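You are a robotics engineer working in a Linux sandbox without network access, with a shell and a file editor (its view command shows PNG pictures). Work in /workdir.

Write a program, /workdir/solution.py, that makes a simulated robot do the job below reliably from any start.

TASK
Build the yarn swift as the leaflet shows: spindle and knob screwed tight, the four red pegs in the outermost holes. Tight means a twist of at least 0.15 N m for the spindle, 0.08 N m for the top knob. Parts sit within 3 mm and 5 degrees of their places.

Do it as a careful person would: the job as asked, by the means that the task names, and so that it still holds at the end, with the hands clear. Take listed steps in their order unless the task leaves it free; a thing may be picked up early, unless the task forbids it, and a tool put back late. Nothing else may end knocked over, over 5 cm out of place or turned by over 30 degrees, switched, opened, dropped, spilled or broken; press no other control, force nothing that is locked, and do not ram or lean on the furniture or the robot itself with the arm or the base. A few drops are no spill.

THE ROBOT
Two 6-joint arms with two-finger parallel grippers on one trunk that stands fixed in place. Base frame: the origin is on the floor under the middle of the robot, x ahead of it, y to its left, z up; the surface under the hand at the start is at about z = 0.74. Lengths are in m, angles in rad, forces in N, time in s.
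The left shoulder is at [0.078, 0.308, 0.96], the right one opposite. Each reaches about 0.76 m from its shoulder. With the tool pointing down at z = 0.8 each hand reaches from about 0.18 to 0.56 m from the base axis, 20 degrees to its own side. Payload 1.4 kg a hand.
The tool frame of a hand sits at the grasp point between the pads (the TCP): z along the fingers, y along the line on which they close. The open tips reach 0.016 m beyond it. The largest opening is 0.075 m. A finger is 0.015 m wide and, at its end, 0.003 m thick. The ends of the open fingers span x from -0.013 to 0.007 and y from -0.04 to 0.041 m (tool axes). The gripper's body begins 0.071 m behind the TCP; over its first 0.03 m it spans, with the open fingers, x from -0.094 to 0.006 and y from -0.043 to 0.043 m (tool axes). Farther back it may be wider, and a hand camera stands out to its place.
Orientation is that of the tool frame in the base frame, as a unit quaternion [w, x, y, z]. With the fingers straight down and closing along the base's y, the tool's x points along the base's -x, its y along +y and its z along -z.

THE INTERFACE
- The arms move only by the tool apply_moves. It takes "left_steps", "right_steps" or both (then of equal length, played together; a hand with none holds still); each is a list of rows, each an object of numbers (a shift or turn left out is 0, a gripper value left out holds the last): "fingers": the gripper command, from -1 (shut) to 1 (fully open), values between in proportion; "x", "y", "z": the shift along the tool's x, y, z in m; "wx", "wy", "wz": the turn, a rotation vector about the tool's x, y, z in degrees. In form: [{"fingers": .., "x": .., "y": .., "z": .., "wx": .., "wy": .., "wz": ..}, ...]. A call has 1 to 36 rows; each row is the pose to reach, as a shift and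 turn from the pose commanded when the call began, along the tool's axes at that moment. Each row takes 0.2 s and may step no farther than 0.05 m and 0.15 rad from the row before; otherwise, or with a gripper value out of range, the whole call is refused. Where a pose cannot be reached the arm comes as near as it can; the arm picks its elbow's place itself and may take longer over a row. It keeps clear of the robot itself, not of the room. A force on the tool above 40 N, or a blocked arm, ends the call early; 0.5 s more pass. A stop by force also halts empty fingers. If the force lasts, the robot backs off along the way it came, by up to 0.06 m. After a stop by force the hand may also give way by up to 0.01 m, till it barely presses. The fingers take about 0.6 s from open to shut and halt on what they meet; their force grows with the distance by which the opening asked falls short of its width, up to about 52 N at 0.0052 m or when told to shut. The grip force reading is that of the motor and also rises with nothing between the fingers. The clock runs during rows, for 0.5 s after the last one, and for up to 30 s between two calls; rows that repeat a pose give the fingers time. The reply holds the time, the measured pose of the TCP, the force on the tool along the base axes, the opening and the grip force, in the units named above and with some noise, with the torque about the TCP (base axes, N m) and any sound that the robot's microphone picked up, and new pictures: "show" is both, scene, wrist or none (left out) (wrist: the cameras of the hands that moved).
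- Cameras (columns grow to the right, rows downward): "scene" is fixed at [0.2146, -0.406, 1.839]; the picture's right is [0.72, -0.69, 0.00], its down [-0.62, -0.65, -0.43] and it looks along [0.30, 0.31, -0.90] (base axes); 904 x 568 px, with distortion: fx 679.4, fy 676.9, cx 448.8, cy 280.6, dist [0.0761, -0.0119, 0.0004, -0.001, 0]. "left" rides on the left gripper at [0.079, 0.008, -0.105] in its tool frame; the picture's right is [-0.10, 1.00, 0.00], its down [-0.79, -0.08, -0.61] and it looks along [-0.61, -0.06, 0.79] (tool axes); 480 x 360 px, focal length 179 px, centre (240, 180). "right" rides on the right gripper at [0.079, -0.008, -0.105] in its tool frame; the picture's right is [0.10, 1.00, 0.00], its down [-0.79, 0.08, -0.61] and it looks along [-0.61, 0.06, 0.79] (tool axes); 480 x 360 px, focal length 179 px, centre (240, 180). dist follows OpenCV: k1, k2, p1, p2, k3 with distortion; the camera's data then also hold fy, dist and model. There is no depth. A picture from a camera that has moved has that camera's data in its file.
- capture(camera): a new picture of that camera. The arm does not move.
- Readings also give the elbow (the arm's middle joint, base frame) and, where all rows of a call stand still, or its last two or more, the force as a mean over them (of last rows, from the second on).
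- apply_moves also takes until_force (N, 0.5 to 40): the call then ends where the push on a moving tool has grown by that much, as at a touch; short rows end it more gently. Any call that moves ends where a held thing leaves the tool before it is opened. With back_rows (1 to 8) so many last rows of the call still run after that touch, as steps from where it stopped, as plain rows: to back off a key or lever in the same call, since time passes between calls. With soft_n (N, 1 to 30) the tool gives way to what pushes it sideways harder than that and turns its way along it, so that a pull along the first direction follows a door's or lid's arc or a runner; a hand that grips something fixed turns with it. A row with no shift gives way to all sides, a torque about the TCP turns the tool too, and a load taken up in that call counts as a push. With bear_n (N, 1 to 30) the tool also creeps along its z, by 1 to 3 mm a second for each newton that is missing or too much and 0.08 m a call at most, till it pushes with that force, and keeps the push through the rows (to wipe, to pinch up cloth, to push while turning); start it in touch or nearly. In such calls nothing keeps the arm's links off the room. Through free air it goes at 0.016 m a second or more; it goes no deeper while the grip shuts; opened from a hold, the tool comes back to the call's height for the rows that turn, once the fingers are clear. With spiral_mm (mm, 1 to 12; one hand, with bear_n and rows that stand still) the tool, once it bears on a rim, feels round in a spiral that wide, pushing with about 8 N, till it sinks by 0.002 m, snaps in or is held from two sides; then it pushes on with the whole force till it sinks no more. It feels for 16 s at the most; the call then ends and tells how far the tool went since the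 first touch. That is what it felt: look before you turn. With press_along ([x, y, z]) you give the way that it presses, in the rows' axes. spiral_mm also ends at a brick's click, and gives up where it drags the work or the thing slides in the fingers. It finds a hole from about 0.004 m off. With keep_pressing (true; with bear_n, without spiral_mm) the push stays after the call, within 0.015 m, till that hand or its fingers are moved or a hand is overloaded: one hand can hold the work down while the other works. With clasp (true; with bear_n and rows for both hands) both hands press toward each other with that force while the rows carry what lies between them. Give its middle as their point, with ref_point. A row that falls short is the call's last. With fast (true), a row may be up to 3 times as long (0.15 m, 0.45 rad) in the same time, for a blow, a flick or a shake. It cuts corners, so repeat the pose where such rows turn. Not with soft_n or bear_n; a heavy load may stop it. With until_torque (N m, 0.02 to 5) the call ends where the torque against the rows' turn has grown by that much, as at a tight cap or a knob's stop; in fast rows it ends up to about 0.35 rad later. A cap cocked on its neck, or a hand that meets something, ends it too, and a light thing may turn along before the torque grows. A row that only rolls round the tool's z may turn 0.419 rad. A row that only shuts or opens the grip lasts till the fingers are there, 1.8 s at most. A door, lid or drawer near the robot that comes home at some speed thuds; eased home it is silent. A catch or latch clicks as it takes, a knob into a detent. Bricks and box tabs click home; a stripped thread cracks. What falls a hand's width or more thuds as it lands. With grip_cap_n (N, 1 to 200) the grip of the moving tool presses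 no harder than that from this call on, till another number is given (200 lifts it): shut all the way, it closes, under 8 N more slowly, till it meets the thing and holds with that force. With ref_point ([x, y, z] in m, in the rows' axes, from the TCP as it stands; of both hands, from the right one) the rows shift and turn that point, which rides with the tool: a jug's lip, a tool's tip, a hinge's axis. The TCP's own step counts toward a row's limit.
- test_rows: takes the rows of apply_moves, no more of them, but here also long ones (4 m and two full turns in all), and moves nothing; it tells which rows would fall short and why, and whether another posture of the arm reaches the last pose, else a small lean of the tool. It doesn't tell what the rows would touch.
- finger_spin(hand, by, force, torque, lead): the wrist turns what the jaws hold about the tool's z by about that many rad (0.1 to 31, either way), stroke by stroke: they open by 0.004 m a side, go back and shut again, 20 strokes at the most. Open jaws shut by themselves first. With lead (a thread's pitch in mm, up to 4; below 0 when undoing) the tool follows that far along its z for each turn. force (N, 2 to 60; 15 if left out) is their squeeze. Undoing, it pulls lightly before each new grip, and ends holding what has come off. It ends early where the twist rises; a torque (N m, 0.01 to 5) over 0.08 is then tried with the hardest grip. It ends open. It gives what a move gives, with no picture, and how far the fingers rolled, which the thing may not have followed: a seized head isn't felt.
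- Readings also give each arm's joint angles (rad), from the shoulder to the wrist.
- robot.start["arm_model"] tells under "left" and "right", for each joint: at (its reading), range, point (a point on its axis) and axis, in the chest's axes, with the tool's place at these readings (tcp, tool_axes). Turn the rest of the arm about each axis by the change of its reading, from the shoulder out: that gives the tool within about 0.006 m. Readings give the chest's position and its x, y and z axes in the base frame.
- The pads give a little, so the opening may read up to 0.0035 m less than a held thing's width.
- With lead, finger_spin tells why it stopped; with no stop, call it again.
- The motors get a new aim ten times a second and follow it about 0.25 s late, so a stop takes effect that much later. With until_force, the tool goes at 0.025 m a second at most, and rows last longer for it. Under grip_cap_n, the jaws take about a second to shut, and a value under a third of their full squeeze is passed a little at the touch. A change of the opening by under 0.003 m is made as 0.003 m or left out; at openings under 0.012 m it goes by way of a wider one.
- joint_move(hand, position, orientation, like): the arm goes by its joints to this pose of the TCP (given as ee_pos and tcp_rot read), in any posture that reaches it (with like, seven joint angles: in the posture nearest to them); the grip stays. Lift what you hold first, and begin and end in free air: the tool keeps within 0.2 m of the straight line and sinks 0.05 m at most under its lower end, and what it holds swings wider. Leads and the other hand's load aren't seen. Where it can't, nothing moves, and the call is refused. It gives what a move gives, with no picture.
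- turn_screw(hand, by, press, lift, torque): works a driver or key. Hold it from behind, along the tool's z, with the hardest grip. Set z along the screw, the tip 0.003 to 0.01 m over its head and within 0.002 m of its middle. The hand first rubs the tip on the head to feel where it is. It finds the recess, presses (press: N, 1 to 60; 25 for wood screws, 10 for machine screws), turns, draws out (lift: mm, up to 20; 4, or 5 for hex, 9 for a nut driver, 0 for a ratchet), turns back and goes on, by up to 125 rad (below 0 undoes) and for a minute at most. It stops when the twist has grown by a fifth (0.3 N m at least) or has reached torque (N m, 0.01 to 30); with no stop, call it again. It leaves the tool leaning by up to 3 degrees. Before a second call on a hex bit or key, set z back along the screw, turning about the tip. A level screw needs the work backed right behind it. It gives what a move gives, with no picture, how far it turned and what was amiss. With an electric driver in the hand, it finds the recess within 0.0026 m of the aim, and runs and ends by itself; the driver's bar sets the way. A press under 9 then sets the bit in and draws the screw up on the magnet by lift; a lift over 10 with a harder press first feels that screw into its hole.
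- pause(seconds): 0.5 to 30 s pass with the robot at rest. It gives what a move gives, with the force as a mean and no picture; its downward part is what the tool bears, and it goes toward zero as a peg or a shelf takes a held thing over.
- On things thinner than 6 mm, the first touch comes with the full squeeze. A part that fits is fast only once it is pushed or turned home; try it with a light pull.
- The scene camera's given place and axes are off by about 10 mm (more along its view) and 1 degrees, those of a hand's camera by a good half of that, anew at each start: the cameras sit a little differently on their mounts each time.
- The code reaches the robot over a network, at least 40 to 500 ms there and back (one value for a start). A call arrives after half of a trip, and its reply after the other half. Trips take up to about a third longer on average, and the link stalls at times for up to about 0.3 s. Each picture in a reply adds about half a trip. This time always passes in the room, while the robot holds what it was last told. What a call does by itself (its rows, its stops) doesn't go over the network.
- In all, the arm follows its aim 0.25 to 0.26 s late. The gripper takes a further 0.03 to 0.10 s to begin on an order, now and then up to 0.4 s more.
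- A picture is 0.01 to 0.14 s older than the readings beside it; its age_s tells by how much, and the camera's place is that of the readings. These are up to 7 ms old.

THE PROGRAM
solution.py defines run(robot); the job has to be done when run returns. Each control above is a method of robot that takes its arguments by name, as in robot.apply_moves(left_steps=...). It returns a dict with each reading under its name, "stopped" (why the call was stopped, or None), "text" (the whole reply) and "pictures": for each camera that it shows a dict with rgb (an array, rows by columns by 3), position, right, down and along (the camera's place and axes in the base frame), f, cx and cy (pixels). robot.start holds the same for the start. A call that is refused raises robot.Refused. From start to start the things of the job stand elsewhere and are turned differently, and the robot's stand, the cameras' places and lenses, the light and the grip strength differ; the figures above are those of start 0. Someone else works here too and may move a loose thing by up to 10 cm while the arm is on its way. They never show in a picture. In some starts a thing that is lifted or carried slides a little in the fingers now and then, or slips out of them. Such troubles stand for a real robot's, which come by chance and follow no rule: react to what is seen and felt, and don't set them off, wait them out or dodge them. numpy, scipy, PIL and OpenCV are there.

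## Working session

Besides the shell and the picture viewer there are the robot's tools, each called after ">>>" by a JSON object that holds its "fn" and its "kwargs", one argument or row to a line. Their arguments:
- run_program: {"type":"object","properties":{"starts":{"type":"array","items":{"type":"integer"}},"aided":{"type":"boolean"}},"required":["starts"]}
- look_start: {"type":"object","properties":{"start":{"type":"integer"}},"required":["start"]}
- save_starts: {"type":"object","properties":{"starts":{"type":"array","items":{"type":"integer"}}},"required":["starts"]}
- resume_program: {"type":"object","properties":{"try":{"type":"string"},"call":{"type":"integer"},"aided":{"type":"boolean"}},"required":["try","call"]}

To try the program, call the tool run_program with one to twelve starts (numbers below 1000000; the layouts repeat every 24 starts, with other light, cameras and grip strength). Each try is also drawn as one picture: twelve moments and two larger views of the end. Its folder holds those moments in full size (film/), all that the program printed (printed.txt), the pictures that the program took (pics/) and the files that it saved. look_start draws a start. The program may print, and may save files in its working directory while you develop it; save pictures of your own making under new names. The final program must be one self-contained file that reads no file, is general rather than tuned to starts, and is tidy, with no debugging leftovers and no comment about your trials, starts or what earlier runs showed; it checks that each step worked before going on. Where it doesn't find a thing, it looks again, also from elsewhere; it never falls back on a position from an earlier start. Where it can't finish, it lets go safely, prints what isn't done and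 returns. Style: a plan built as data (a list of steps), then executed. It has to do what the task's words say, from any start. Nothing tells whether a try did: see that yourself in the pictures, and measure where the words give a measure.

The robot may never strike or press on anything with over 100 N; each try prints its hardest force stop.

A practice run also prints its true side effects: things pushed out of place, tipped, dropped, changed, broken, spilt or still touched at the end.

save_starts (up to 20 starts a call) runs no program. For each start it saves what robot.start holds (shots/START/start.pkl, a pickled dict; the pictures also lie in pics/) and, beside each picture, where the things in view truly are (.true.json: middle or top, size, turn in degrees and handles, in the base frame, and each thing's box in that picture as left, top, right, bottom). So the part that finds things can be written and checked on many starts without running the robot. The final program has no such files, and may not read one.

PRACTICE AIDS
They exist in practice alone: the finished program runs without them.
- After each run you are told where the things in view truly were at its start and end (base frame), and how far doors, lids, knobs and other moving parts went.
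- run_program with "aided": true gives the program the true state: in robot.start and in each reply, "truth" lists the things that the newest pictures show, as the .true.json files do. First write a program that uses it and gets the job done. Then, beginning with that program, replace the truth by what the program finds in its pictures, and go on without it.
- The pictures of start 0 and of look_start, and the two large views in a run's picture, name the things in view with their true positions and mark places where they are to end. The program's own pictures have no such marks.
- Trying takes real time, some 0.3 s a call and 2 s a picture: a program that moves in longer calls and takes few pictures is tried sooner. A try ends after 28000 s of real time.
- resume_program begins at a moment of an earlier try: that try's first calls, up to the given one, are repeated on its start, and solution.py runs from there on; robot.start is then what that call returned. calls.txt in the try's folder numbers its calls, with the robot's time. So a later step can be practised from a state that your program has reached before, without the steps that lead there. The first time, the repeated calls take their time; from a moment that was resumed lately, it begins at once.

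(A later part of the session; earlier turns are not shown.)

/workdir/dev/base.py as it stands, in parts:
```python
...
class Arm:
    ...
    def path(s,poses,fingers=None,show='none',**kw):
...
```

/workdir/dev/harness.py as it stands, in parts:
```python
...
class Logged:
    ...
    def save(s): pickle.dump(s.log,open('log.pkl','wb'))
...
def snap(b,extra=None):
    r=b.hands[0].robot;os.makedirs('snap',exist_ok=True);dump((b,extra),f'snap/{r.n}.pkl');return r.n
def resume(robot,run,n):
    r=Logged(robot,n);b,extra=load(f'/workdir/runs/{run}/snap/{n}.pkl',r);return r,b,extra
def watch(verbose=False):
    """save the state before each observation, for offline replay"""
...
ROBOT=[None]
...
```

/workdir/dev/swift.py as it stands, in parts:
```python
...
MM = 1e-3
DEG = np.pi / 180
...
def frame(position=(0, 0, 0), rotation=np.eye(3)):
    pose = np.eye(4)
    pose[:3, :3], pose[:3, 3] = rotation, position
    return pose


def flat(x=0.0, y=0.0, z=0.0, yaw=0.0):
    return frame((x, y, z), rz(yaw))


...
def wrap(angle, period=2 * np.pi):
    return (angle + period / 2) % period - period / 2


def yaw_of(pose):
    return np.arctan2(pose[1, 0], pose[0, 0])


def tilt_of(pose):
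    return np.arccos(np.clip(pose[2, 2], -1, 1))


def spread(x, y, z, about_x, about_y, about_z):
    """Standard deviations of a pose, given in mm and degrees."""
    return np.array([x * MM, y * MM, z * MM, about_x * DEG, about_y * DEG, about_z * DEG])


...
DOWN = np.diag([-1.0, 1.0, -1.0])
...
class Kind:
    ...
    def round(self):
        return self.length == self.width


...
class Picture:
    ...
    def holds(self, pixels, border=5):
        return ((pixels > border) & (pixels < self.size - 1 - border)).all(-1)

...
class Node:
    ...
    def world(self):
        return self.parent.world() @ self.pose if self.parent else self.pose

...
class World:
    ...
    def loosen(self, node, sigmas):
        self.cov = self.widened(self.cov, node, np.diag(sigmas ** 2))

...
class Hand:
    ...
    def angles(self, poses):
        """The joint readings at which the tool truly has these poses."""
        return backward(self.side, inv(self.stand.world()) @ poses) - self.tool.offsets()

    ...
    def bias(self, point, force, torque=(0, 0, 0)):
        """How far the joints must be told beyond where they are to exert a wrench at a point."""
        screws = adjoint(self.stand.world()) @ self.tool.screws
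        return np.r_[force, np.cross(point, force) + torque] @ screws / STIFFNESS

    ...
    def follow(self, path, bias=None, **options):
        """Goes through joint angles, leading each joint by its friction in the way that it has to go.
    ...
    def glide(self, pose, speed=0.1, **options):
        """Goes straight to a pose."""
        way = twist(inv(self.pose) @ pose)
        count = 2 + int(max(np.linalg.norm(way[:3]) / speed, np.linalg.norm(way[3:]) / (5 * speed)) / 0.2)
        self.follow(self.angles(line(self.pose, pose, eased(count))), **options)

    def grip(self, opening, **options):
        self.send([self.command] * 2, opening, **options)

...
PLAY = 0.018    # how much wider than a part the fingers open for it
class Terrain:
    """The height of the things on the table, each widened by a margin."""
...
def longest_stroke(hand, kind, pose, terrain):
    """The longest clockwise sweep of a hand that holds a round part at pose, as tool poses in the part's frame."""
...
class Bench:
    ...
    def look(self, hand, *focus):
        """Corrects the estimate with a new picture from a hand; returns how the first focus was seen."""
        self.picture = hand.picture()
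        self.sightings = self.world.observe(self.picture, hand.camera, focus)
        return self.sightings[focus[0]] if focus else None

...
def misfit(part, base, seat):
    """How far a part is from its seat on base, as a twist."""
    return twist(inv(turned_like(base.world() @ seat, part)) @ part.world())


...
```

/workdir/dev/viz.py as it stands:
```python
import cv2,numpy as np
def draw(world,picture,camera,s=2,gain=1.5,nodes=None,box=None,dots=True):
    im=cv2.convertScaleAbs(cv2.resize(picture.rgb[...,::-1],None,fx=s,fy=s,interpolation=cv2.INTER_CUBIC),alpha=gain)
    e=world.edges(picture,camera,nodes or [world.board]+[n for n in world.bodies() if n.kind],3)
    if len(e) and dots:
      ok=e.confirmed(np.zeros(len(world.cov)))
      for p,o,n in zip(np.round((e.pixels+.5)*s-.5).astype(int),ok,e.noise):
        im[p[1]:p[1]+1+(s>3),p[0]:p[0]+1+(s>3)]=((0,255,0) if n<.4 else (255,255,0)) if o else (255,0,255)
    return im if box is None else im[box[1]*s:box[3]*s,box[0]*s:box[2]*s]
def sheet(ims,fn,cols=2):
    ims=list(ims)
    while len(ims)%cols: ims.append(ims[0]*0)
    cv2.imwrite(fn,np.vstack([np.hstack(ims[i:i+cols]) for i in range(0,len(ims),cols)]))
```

```bash
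cd /workdir && cat > solution.py <<'E'
import sys; sys.path.insert(0,'/workdir/dev')
from swift import *
from harness import *
def mm(v): return (np.array(v)*1e3).round(1)
def tr(name): 
    t=ROBOT[0].seen[name][0];return t['centre'],t['yaw'],t['tilt']
def run(robot):
    robot,b,(c,holds)=resume(robot,'022_start9',70);ROBOT[0]=robot;W=b.world;watch(False)
    h=c.hand;part=b.parts['spindle'];base=b.parts['studded foot'];seat=flat(z=.02);kind=part.kind
    try:
        for k in range(8):
            h.follow(h.angles(part.world()@holds[::-1]),show='wrist');W.loosen(part,spread(0,0,.5,0,0,0));b.look(h,base,part)
            print(k,robot.n,robot.last['time'],mm(misfit(part,base,seat))[2],tr('spindle'),tr('studded foot'));snap(b,(c,holds))
            h.grip(0)
            try: h.follow(h.angles(part.world()@holds),h.bias(part.world()[:3,3],[0,0,-8]),until_torque=.15)
            finally: print('     ',robot.log[-2][3].get('left_wrist_torque'),h.wrench,h.opening,robot.last['time'],tr('spindle'),tr('studded foot'))
            h.follow([h.tool.angles],0,opening=kind.girth*MM+PLAY)
    except Trouble as e: print(e,robot.log[-2][3]['text'][-300:])
    finally: robot.save();print(robot.n);snap(b,(c,holds))
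E
```

```text
(no output)
```

>>> {"fn": "resume_program", "kwargs": {
  "try": "022_start9",
  "call": 70,
  "aided": true
}}

```text
start 9: the program ran to its end; ended at 267 s after 8 calls; force stops 0; side effects: ys spindle is still touched; picture: runs/023_start9/film.png
truly, at the start (base frame, m): studded foot middle [0.485, 0.0, 0.763], turned -90.0 degrees; cross foot middle [0.475, -0.335, 0.758], turned 0.0 degrees; wooden collar middle [0.576, -0.112, 0.768], turned 89.0 degrees; bearing ring middle [0.472, -0.403, 0.744], turned 140.0 degrees; lower arm middle [0.278, 0.0, 0.757], turned -90.0 degrees; upper arm middle [0.338, 0.0, 0.757], turned -90.0 degrees; brass washer middle [0.305, -0.27, 0.758], turned -90.0 degrees; skein peg middle [0.56, 0.325, 0.796], turned -90.0 degrees; skein peg middle [0.49, 0.325, 0.796], turned -90.0 degrees; skein peg middle [0.56, 0.27, 0.796], turned -90.0 degrees; skein peg middle [0.49, 0.27, 0.796], turned -90.0 degrees; spindle middle [0.56, 0.19, 0.788], turned -90.0 degrees; top knob middle [0.45, -0.255, 0.757], turned -90.0 degrees; tea towel middle [0.402, 0.501, 0.76], its own corners [[0.445, 0.488, 0.741], [0.481, 0.608, 0.742], [0.404, 0.588, 0.742], [0.287, 0.444, 0.741]], 24% lying open; work board middle [0.43, 0.0, 0.752], turned -90.0 degrees
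truly, at the end (base frame, m): studded foot middle [0.48, 0.003, 0.764], turned -90.0 degrees; cross foot middle [0.48, 0.003, 0.758], turned 1.0 degrees; wooden collar middle [0.576, -0.112, 0.768], turned 89.0 degrees; bearing ring middle [0.472, -0.403, 0.744], turned 140.0 degrees; lower arm middle [0.278, 0.0, 0.757], turned -90.0 degrees; upper arm middle [0.338, 0.0, 0.757], turned -90.0 degrees; brass washer middle [0.305, -0.27, 0.758], turned -90.0 degrees; skein peg middle [0.56, 0.325, 0.796], turned -90.0 degrees; skein peg middle [0.49, 0.27, 0.796], turned -90.0 degrees; spindle middle [0.481, 0.003, 0.81], turned -12.0 degrees; top knob middle [0.45, -0.255, 0.757], turned -90.0 degrees; work board middle [0.43, 0.0, 0.752], turned -90.0 degrees; swift leaflet middle [0.731, -0.335, 0.873], turned -90.0 degrees
0 71 241.9 3.6 ([0.481, 0.003, 0.811], -93.0, 0) ([0.481, 0.003, 0.763], -90.0, 0)
      [-0.03, -0.01, 0.01] [-2.1   0.8   5.4  -0.16  0.15  0.05] 0.009 251.3 ([0.481, 0.004, 0.81], 71.0, 0) ([0.481, 0.004, 0.763], -90.0, 0)
1 75 259.1 3.3 ([0.481, 0.004, 0.81], 71.0, 0) ([0.481, 0.004, 0.763], -90.0, 0)
   [77] the torque grew by the amount asked
      [-0.03, -0.03, -0.06] [-0.5   0.6  -0.1  -0.08 -0.05 -0.01] 0.009 266.6 ([0.481, 0.003, 0.81], -12.0, 1) ([0.48, 0.003, 0.764], -90.0, 1)
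the left arm was stopped: stopped in row 14 (left hand): the torque grew by the amount asked; the commanded pose is now the measured one 0.076, -0.3118, 1.224]
left joints allow a turn about the tool's z of: [2.269, -1.745]
chest position: [-0.0, 0.0001, 0.9599]
chest axes: [[1.0, 0.0, 0.0], [0.0, 1.0, 0.0], [0.0, 0.0, 1.0]]
stopped in row 14 (left hand): the torque grew by the amount asked; the commanded pose is now the measured one
78
```

```bash
cd /workdir && cat > solution.py <<'E'
import sys; sys.path.insert(0,'/workdir/dev')
from swift import *
from harness import *
def mm(v): return (np.array(v)*1e3).round(1)
def tr(name): 
    t=ROBOT[0].seen[name][0];return t['centre'][2],t['yaw'],t['tilt']
def run(robot):
    robot,b,(c,holds)=resume(robot,'023_start9',78);ROBOT[0]=robot;W=b.world;watch(False)
    h=c.hand;part=b.parts['spindle'];base=b.parts['studded foot'];seat=flat(z=.02);kind=part.kind
    try:
        p=part.world()[:3,3];G=h.pose;about=lambda a:frame(p)@flat(yaw=a*DEG)@frame(-p)
        for a in (0,0,2,4,6,8,10,13,16,20,25,30,40,50,60):
            h.follow(h.angles(np.array([about(-a)@G]*2)),h.bias(p,[0,0,-10]));print(a,round(wrap(yaw_of(G)-yaw_of(h.pose))/DEG,1),h.wrench,mm(h.command-h.tool.angles)[3:],tr('spindle'),tr('studded foot'),robot.last['left_gripper_force'])
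    except Trouble as e: print(e,robot.log[-2][3]['text'][-300:])
    finally: robot.save();print(robot.n);snap(b,(c,holds))
E
```

```text
(no output)
```

>>> {"fn": "resume_program", "kwargs": {
  "try": "023_start9",
  "call": 78,
  "aided": true
}}

```text
start 9: the program ran to its end; ended at 286 s after 15 calls; force stops 0; side effects: ys spindle is still touched; picture: runs/024_start9/film.png
truly, at the start (base frame, m): studded foot middle [0.485, 0.0, 0.763], turned -90.0 degrees; cross foot middle [0.475, -0.335, 0.758], turned 0.0 degrees; wooden collar middle [0.576, -0.112, 0.768], turned 89.0 degrees; bearing ring middle [0.472, -0.403, 0.744], turned 140.0 degrees; lower arm middle [0.278, 0.0, 0.757], turned -90.0 degrees; upper arm middle [0.338, 0.0, 0.757], turned -90.0 degrees; brass washer middle [0.305, -0.27, 0.758], turned -90.0 degrees; skein peg middle [0.56, 0.325, 0.796], turned -90.0 degrees; skein peg middle [0.49, 0.325, 0.796], turned -90.0 degrees; skein peg middle [0.56, 0.27, 0.796], turned -90.0 degrees; skein peg middle [0.49, 0.27, 0.796], turned -90.0 degrees; spindle middle [0.56, 0.19, 0.788], turned -90.0 degrees; top knob middle [0.45, -0.255, 0.757], turned -90.0 degrees; tea towel middle [0.402, 0.501, 0.76], its own corners [[0.445, 0.488, 0.741], [0.481, 0.608, 0.742], [0.404, 0.588, 0.742], [0.287, 0.444, 0.741]], 24% lying open; work board middle [0.43, 0.0, 0.752], turned -90.0 degrees
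truly, at the end (base frame, m): studded foot middle [0.48, 0.003, 0.763], turned -90.0 degrees; cross foot middle [0.48, 0.003, 0.758], turned 1.0 degrees; wooden collar middle [0.576, -0.112, 0.768], turned 89.0 degrees; bearing ring middle [0.472, -0.403, 0.744], turned 140.0 degrees; lower arm middle [0.278, 0.0, 0.757], turned -90.0 degrees; upper arm middle [0.338, 0.0, 0.757], turned -90.0 degrees; brass washer middle [0.305, -0.27, 0.758], turned -90.0 degrees; skein peg middle [0.56, 0.325, 0.796], turned -90.0 degrees; skein peg middle [0.49, 0.27, 0.796], turned -90.0 degrees; spindle middle [0.48, 0.003, 0.81], turned -72.0 degrees; top knob middle [0.45, -0.255, 0.757], turned -90.0 degrees; work board middle [0.43, 0.0, 0.752], turned -90.0 degrees; swift leaflet middle [0.731, -0.335, 0.873], turned -90.0 degrees
0 -0.0 [ 4.6  -2.3   9.6   0.06 -0.04  0.  ] [2.4 3.1 0.4] (0.81, -12.0, 0) (0.764, -90.0, 0) 56.5
0 0.1 [ 2.3   0.1   6.7  -0.12 -0.12  0.  ] [-5.3  5.6  0.2] (0.81, -12.0, 0) (0.764, -90.0, 0) 56.4
2 1.9 [-0.9   1.7   8.2   0.   -0.1   0.06] [-7.7 -0.4 -7.9] (0.81, -14.0, 0) (0.764, -90.0, 0) 57.3
4 4.0 [ 5.2  -2.5   9.1   0.16  0.23  0.06] [ 1.4  1.  -5.7] (0.81, -16.0, 0) (0.763, -90.0, 0) 57.0
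6 5.8 [-3.    2.2   6.2  -0.01 -0.08  0.06] [ 5.9 -1.2 -9.8] (0.81, -18.0, 0) (0.763, -90.0, 0) 56.8
8 7.8 [-2.1   1.6   6.4  -0.01 -0.04  0.05] [ 0.4 -1.  -9.5] (0.81, -20.0, 0) (0.763, -90.0, 0) 56.9
10 9.6 [ 5.3  -2.3   9.5   0.17  0.25  0.05] [ -2.   -4.5 -13.3] (0.81, -21.0, 0) (0.763, -90.0, 0) 57.3
13 12.8 [ 0.6  -0.8   6.8   0.13  0.21  0.12] [11.6 -3.9 -9.7] (0.81, -25.0, 0) (0.763, -90.0, 0) 57.3
16 15.8 [ 2.7  -2.1  10.6  -0.02  0.09  0.01] [  4.1  -4.1 -11.1] (0.81, -28.0, 0) (0.763, -90.0, 0) 57.3
20 19.6 [ 2.3  -1.6   8.    0.11  0.23  0.07] [  3.1  -5.  -13.5] (0.81, -31.0, 0) (0.763, -90.0, 0) 57.0
25 25.1 [-4.4   2.9   6.4  -0.15 -0.08  0.07] [13.8 -5.2 -5.7] (0.81, -37.0, 0) (0.763, -90.0, 0) 57.3
30 29.9 [-1.7   1.7   8.   -0.13 -0.13  0.05] [ 1.5 -5.8 -8.3] (0.81, -42.0, 0) (0.763, -90.0, 0) 57.2
40 40.0 [ 2.1  -1.7   6.5  -0.14  0.03  0.  ] [17.6 -6.3 -8. ] (0.81, -52.0, 0) (0.763, -90.0, 0) 56.9
50 49.8 [-1.2   1.4   7.   -0.01  0.04  0.06] [12.9 -6.4 -8.9] (0.81, -62.0, 0) (0.763, -90.0, 0) 57.1
60 60.0 [ 2.1  -1.4   8.7  -0.02  0.02  0.05] [10.4 -6.8 -6.8] (0.81, -72.0, 0) (0.763, -90.0, 0) 56.8
93
```

```bash
cd /workdir && cat > solution.py <<'E'
import sys; sys.path.insert(0,'/workdir/dev')
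from swift import *
from harness import *
def mm(v): return (np.array(v)*1e3).round(1)
def tr(name): 
    t=ROBOT[0].seen[name][0];return t['centre'][2],t['yaw'],t['tilt']
def run(robot):
    robot,b,(c,holds)=resume(robot,'024_start9',93);ROBOT[0]=robot;W=b.world;watch(False)
    h=c.hand;part=b.parts['spindle'];base=b.parts['studded foot'];seat=flat(z=.02);kind=part.kind
    try:
        first=True
        for k in range(6):
            h.follow([h.tool.angles],0,opening=kind.girth*MM+PLAY)
            h.follow(h.angles(part.world()@holds[::-1][(5 if first else 0):]),show='wrist');first=False;W.loosen(part,spread(0,0,.5,0,0,0));b.look(h,base,part)
            print(k,robot.n,robot.last['time'],mm(misfit(part,base,seat))[2],tr('spindle'));snap(b,(c,holds))
            h.grip(0);T=[]
            for i in range(1,29,2):
                h.follow(h.angles(part.world()@holds[i:i+2]),h.bias(part.world()[:3,3],[0,0,-10]));T.append(h.wrench[5])
                if h.wrench[5]>.14: print(robot.n,h.wrench,mm(h.command-h.tool.angles)[3:],tr('spindle'),tr('studded foot'));snap(b,(c,holds))
                if h.wrench[5]>.2: print(np.array(T));return
            print(np.array(T))
    except Trouble as e: print(e,robot.log[-2][3]['text'][-300:])
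    finally: robot.save();print(robot.n);snap(b,(c,holds))
E
```

```text
(no output)
```

>>> {"fn": "resume_program", "kwargs": {
  "try": "024_start9",
  "call": 93,
  "aided": true
}}

```text
start 9: the program ran to its end; ended at 451 s after 102 calls; force stops 0; side effects: ys spindle is still touched; picture: runs/025_start9/film.png
truly, at the start (base frame, m): studded foot middle [0.485, 0.0, 0.763], turned -90.0 degrees; cross foot middle [0.475, -0.335, 0.758], turned 0.0 degrees; wooden collar middle [0.576, -0.112, 0.768], turned 89.0 degrees; bearing ring middle [0.472, -0.403, 0.744], turned 140.0 degrees; lower arm middle [0.278, 0.0, 0.757], turned -90.0 degrees; upper arm middle [0.338, 0.0, 0.757], turned -90.0 degrees; brass washer middle [0.305, -0.27, 0.758], turned -90.0 degrees; skein peg middle [0.56, 0.325, 0.796], turned -90.0 degrees; skein peg middle [0.49, 0.325, 0.796], turned -90.0 degrees; skein peg middle [0.56, 0.27, 0.796], turned -90.0 degrees; skein peg middle [0.49, 0.27, 0.796], turned -90.0 degrees; spindle middle [0.56, 0.19, 0.788], turned -90.0 degrees; top knob middle [0.45, -0.255, 0.757], turned -90.0 degrees; tea towel middle [0.402, 0.501, 0.76], its own corners [[0.445, 0.488, 0.741], [0.481, 0.608, 0.742], [0.404, 0.588, 0.742], [0.287, 0.444, 0.741]], 24% lying open; work board middle [0.43, 0.0, 0.752], turned -90.0 degrees
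truly, at the end (base frame, m): studded foot middle [0.479, 0.004, 0.764], turned -92.0 degrees; cross foot middle [0.479, 0.004, 0.758], turned -1.0 degrees; wooden collar middle [0.576, -0.112, 0.768], turned 89.0 degrees; bearing ring middle [0.472, -0.403, 0.744], turned 140.0 degrees; lower arm middle [0.278, 0.0, 0.757], turned -90.0 degrees; upper arm middle [0.338, 0.0, 0.757], turned -90.0 degrees; brass washer middle [0.305, -0.27, 0.758], turned -90.0 degrees; skein peg middle [0.56, 0.325, 0.796], turned -90.0 degrees; skein peg middle [0.49, 0.27, 0.796], turned -90.0 degrees; spindle middle [0.479, 0.004, 0.808], turned -137.0 degrees; top knob middle [0.45, -0.255, 0.757], turned -90.0 degrees; work board middle [0.43, 0.0, 0.752], turned -90.0 degrees; swift leaflet middle [0.731, -0.335, 0.873], turned -90.0 degrees
0 95 294.1 2.8 (0.81, -72.0, 0)
[0.08 0.06 0.06 0.06 0.04 0.04 0.05 0.01 0.03 0.05 0.08 0.04 0.05 0.05]
1 112 321.2 2.2 (0.809, 93.0, 0)
[0.02 0.03 0.03 0.04 0.08 0.04 0.08 0.07 0.04 0.09 0.05 0.07 0.   0.04]
2 129 348.6 1.9 (0.809, -104.0, 0)
[0.04 0.03 0.07 0.04 0.03 0.03 0.07 0.11 0.08 0.06 0.05 0.04 0.05 0.04]
3 146 375.8 1.2 (0.808, 59.0, 0)
[0.05 0.02 0.04 0.08 0.04 0.03 0.05 0.05 0.12 0.09 0.07 0.04 0.09 0.12]
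4 163 403.1 0.8 (0.808, -130.0, 0)
167 [ 4.6  -3.8   9.7  -0.06 -0.04  0.17] [-13.5  18.4 -17.8] (0.808, -132.0, 0) (0.764, -91.0, 0)
170 [-4.4   3.4   6.3  -0.12  0.1   0.17] [ -7.2  11.  -23.2] (0.808, -133.0, 0) (0.764, -92.0, 0)
171 [-4.4   3.5   6.5  -0.13  0.08  0.15] [  1.1   7.3 -21.6] (0.808, -133.0, 0) (0.764, -92.0, 0)
172 [-1.2   1.1   6.2  -0.08  0.12  0.16] [ 13.6   7.5 -18.4] (0.808, -133.0, 0) (0.764, -92.0, 0)
173 [ 0.9  -1.7   7.    0.    0.12  0.15] [  6.7   5.4 -15.9] (0.808, -134.0, 0) (0.764, -92.0, 0)
175 [ 5.   -3.5   7.4   0.05  0.18  0.16] [ 15.6  -6.3 -17.1] (0.808, -134.0, 0) (0.764, -92.0, 0)
176 [-0.6   0.3   7.2  -0.05  0.07  0.15] [ 12.9 -11.8 -22.1] (0.808, -134.0, 0) (0.764, -92.0, 0)
177 [ 5.6  -4.7   8.    0.03  0.09  0.15] [ 17.7 -14.3 -14.5] (0.808, -134.0, 0) (0.764, -92.0, 0)
178 [-3.4   2.5   5.9  -0.16 -0.11  0.19] [ 18.6  -5.3 -19.3] (0.808, -134.0, 0) (0.764, -92.0, 0)
[0.11 0.14 0.17 0.11 0.07 0.17 0.15 0.16 0.15 0.11 0.16 0.15 0.15 0.19]
5 180 430.7 1.0 (0.808, -134.0, 0)
183 [-4.9   4.3   8.3  -0.12 -0.15  0.17] [-11.8  14.8 -20.6] (0.808, -135.0, 0) (0.764, -92.0, 0)
184 [-4.4   4.5   8.9  -0.18 -0.04  0.16] [-16.1  13.6 -20.4] (0.808, -135.0, 0) (0.764, -92.0, 0)
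187 [ 5.5  -4.5   9.7  -0.08  0.26  0.18] [-10.   11.6 -24.7] (0.808, -136.0, 0) (0.764, -92.0, 0)
190 [-4.8   4.2   6.5  -0.15  0.18  0.18] [  9.5   6.6 -24.8] (0.808, -136.0, 0) (0.764, -92.0, 0)
191 [-1.7   1.4   6.5  -0.05  0.23  0.15] [  2.6  -4.5 -24.1] (0.808, -137.0, 0) (0.764, -92.0, 0)
193 [ 1.3  -1.    7.7   0.    0.21  0.17] [  6.2 -13.7 -16.3] (0.808, -137.0, 0) (0.764, -92.0, 0)
195 [-3.4   2.3   7.1  -0.09 -0.04  0.17] [ 11.7  -1.7 -24.6] (0.808, -137.0, 0) (0.764, -92.0, 0)
[0.13 0.17 0.16 0.13 0.14 0.18 0.11 0.07 0.18 0.15 0.14 0.17 0.14 0.17]
195
```

```bash
cd /workdir && cat > solution.py <<'E'
import sys; sys.path.insert(0,'/workdir/dev')
from swift import *
from harness import *
from dataclasses import replace
def mm(v): return (np.array(v)*1e3).round(1)
def tr(name): 
    t=ROBOT[0].seen[name][0];return t['centre'][2],t['yaw'],t['tilt']
def run(robot):
    robot,b,(c,holds)=resume(robot,'025_start9',195);ROBOT[0]=robot;W=b.world;watch(False)
    h=c.hand;part=b.parts['spindle'];base=b.parts['studded foot'];seat=flat(z=.02);kind=replace(part.kind,girth=20,tips=3,waist=11)
    try:
        h.follow([h.tool.angles],0,opening=kind.girth*MM+PLAY)
        h.follow(h.angles(part.world()@holds[::-1][:20]),show='wrist');b.look(h,base,part)
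        holds=longest_stroke(h,kind,part.world(),Terrain(W,.003,[part]));print(len(holds),tilt_of(holds[0]@frame(rotation=DOWN))/DEG)
        holds=holds[len(holds)//2-5:]
        h.glide(part.world()@holds[0],show='wrist');b.look(h,base,part);h.glide(part.world()@holds[0],show='wrist');b.look(h,base,part);print(mm((h.pose-part.world()@holds[0])[:3,3]),h.wrench)
        h.grip(0);print(h.opening,snap(b,(c,holds)))
        for i in range(0,12):
            h.follow(h.angles(part.world()@holds[i:i+1]),h.bias(part.world()[:3,3],[0,0,-12]))
            print(robot.n,h.wrench,mm(h.command-h.tool.angles)[3:],tr('spindle'),tr('studded foot'),h.opening)
    except Trouble as e: print(e,robot.log[-2][3]['text'][-300:])
    finally: robot.save();print(robot.n);snap(b,(c,holds))
E
```

```text
(no output)
```

>>> {"fn": "resume_program", "kwargs": {
  "try": "025_start9",
  "call": 195,
  "aided": true
}}

```text
start 9: the program ran to its end; ended at 475 s after 17 calls; force stops 0; side effects: ys spindle is still touched; picture: runs/026_start9/film.png
truly, at the start (base frame, m): studded foot middle [0.485, 0.0, 0.763], turned -90.0 degrees; cross foot middle [0.475, -0.335, 0.758], turned 0.0 degrees; wooden collar middle [0.576, -0.112, 0.768], turned 89.0 degrees; bearing ring middle [0.472, -0.403, 0.744], turned 140.0 degrees; lower arm middle [0.278, 0.0, 0.757], turned -90.0 degrees; upper arm middle [0.338, 0.0, 0.757], turned -90.0 degrees; brass washer middle [0.305, -0.27, 0.758], turned -90.0 degrees; skein peg middle [0.56, 0.325, 0.796], turned -90.0 degrees; skein peg middle [0.49, 0.325, 0.796], turned -90.0 degrees; skein peg middle [0.56, 0.27, 0.796], turned -90.0 degrees; skein peg middle [0.49, 0.27, 0.796], turned -90.0 degrees; spindle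 middle [0.56, 0.19, 0.788], turned -90.0 degrees; top knob middle [0.45, -0.255, 0.757], turned -90.0 degrees; tea towel middle [0.402, 0.501, 0.76], its own corners [[0.445, 0.488, 0.741], [0.481, 0.608, 0.742], [0.404, 0.588, 0.742], [0.287, 0.444, 0.741]], 24% lying open; work board middle [0.43, 0.0, 0.752], turned -90.0 degrees
truly, at the end (base frame, m): studded foot middle [0.481, 0.001, 0.764], turned -151.0 degrees; cross foot middle [0.481, 0.001, 0.758], turned -59.0 degrees; wooden collar middle [0.576, -0.112, 0.768], turned 89.0 degrees; bearing ring middle [0.472, -0.403, 0.744], turned 140.0 degrees; lower arm middle [0.278, 0.0, 0.757], turned -90.0 degrees; upper arm middle [0.338, 0.0, 0.757], turned -90.0 degrees; brass washer middle [0.305, -0.27, 0.758], turned -90.0 degrees; skein peg middle [0.56, 0.325, 0.796], turned -90.0 degrees; skein peg middle [0.56, 0.27, 0.796], turned -90.0 degrees; skein peg middle [0.49, 0.27, 0.796], turned -90.0 degrees; spindle middle [0.481, 0.001, 0.808], turned 152.0 degrees; top knob middle [0.45, -0.255, 0.757], turned -90.0 degrees; work board middle [0.43, 0.0, 0.752], turned -90.0 degrees; swift leaflet middle [0.731, -0.335, 0.873], turned -90.0 degrees
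29 10.000000000000012
[ 1.  -0.3  1.3] [ 0.4   0.    0.3  -0.03  0.04 -0.01]
0.0188 200
201 [ 4.1  -3.4  10.1   0.05  0.21  0.01] [-1.2  8.8 -3.9] (0.808, -137.0, 0) (0.764, -92.0, 0) 0.0188
202 [ 0.1  -0.4   9.9  -0.01  0.09  0.22] [  2.6   7.1 -39.2] (0.808, -142.0, 0) (0.764, -92.0, 0) 0.0188
203 [-1.7   1.6   8.5  -0.12  0.23  0.25] [  6.4   9.6 -31.8] (0.808, -148.0, 0) (0.764, -96.0, 0) 0.0188
204 [ 0.6  -0.7  10.2  -0.12  0.23  0.27] [ 12.5   7.9 -35.6] (0.808, -154.0, 0) (0.764, -100.0, 0) 0.0188
205 [-5.1   3.3   8.6  -0.22  0.01  0.23] [ 12.6   9.4 -34.7] (0.808, -161.0, 0) (0.764, -106.0, 0) 0.0188
206 [ 3.5  -3.1   9.6   0.02  0.35  0.29] [ 10.8   9.1 -33.2] (0.808, -167.0, 0) (0.764, -111.0, 0) 0.0188
207 [ 5.9  -5.5   9.7   0.05  0.33  0.38] [ 14.1   7.  -38.6] (0.808, -173.0, 0) (0.764, -117.0, 0) 0.0188
208 [-5.    3.7   8.   -0.15 -0.03  0.29] [ 21.5   8.8 -40.2] (0.808, 180.0, 0) (0.764, -124.0, 0) 0.0188
209 [ 6.4  -4.3   9.7   0.06  0.47  0.29] [ 20.3   7.9 -36.7] (0.808, 173.0, 0) (0.764, -130.0, 0) 0.0188
210 [-0.1   0.    9.4  -0.05  0.18  0.36] [ 25.5   7.6 -39.8] (0.808, 166.0, 0) (0.764, -137.0, 0) 0.0188
211 [-2.2   0.6   8.3  -0.08  0.05  0.25] [ 26.5  11.8 -29.4] (0.808, 159.0, 0) (0.764, -144.0, 0) 0.0188
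212 [ 0.   -0.2   9.1  -0.17  0.23  0.28] [ 23.2  14.4 -33. ] (0.808, 152.0, 0) (0.764, -151.0, 0) 0.0188
212
```

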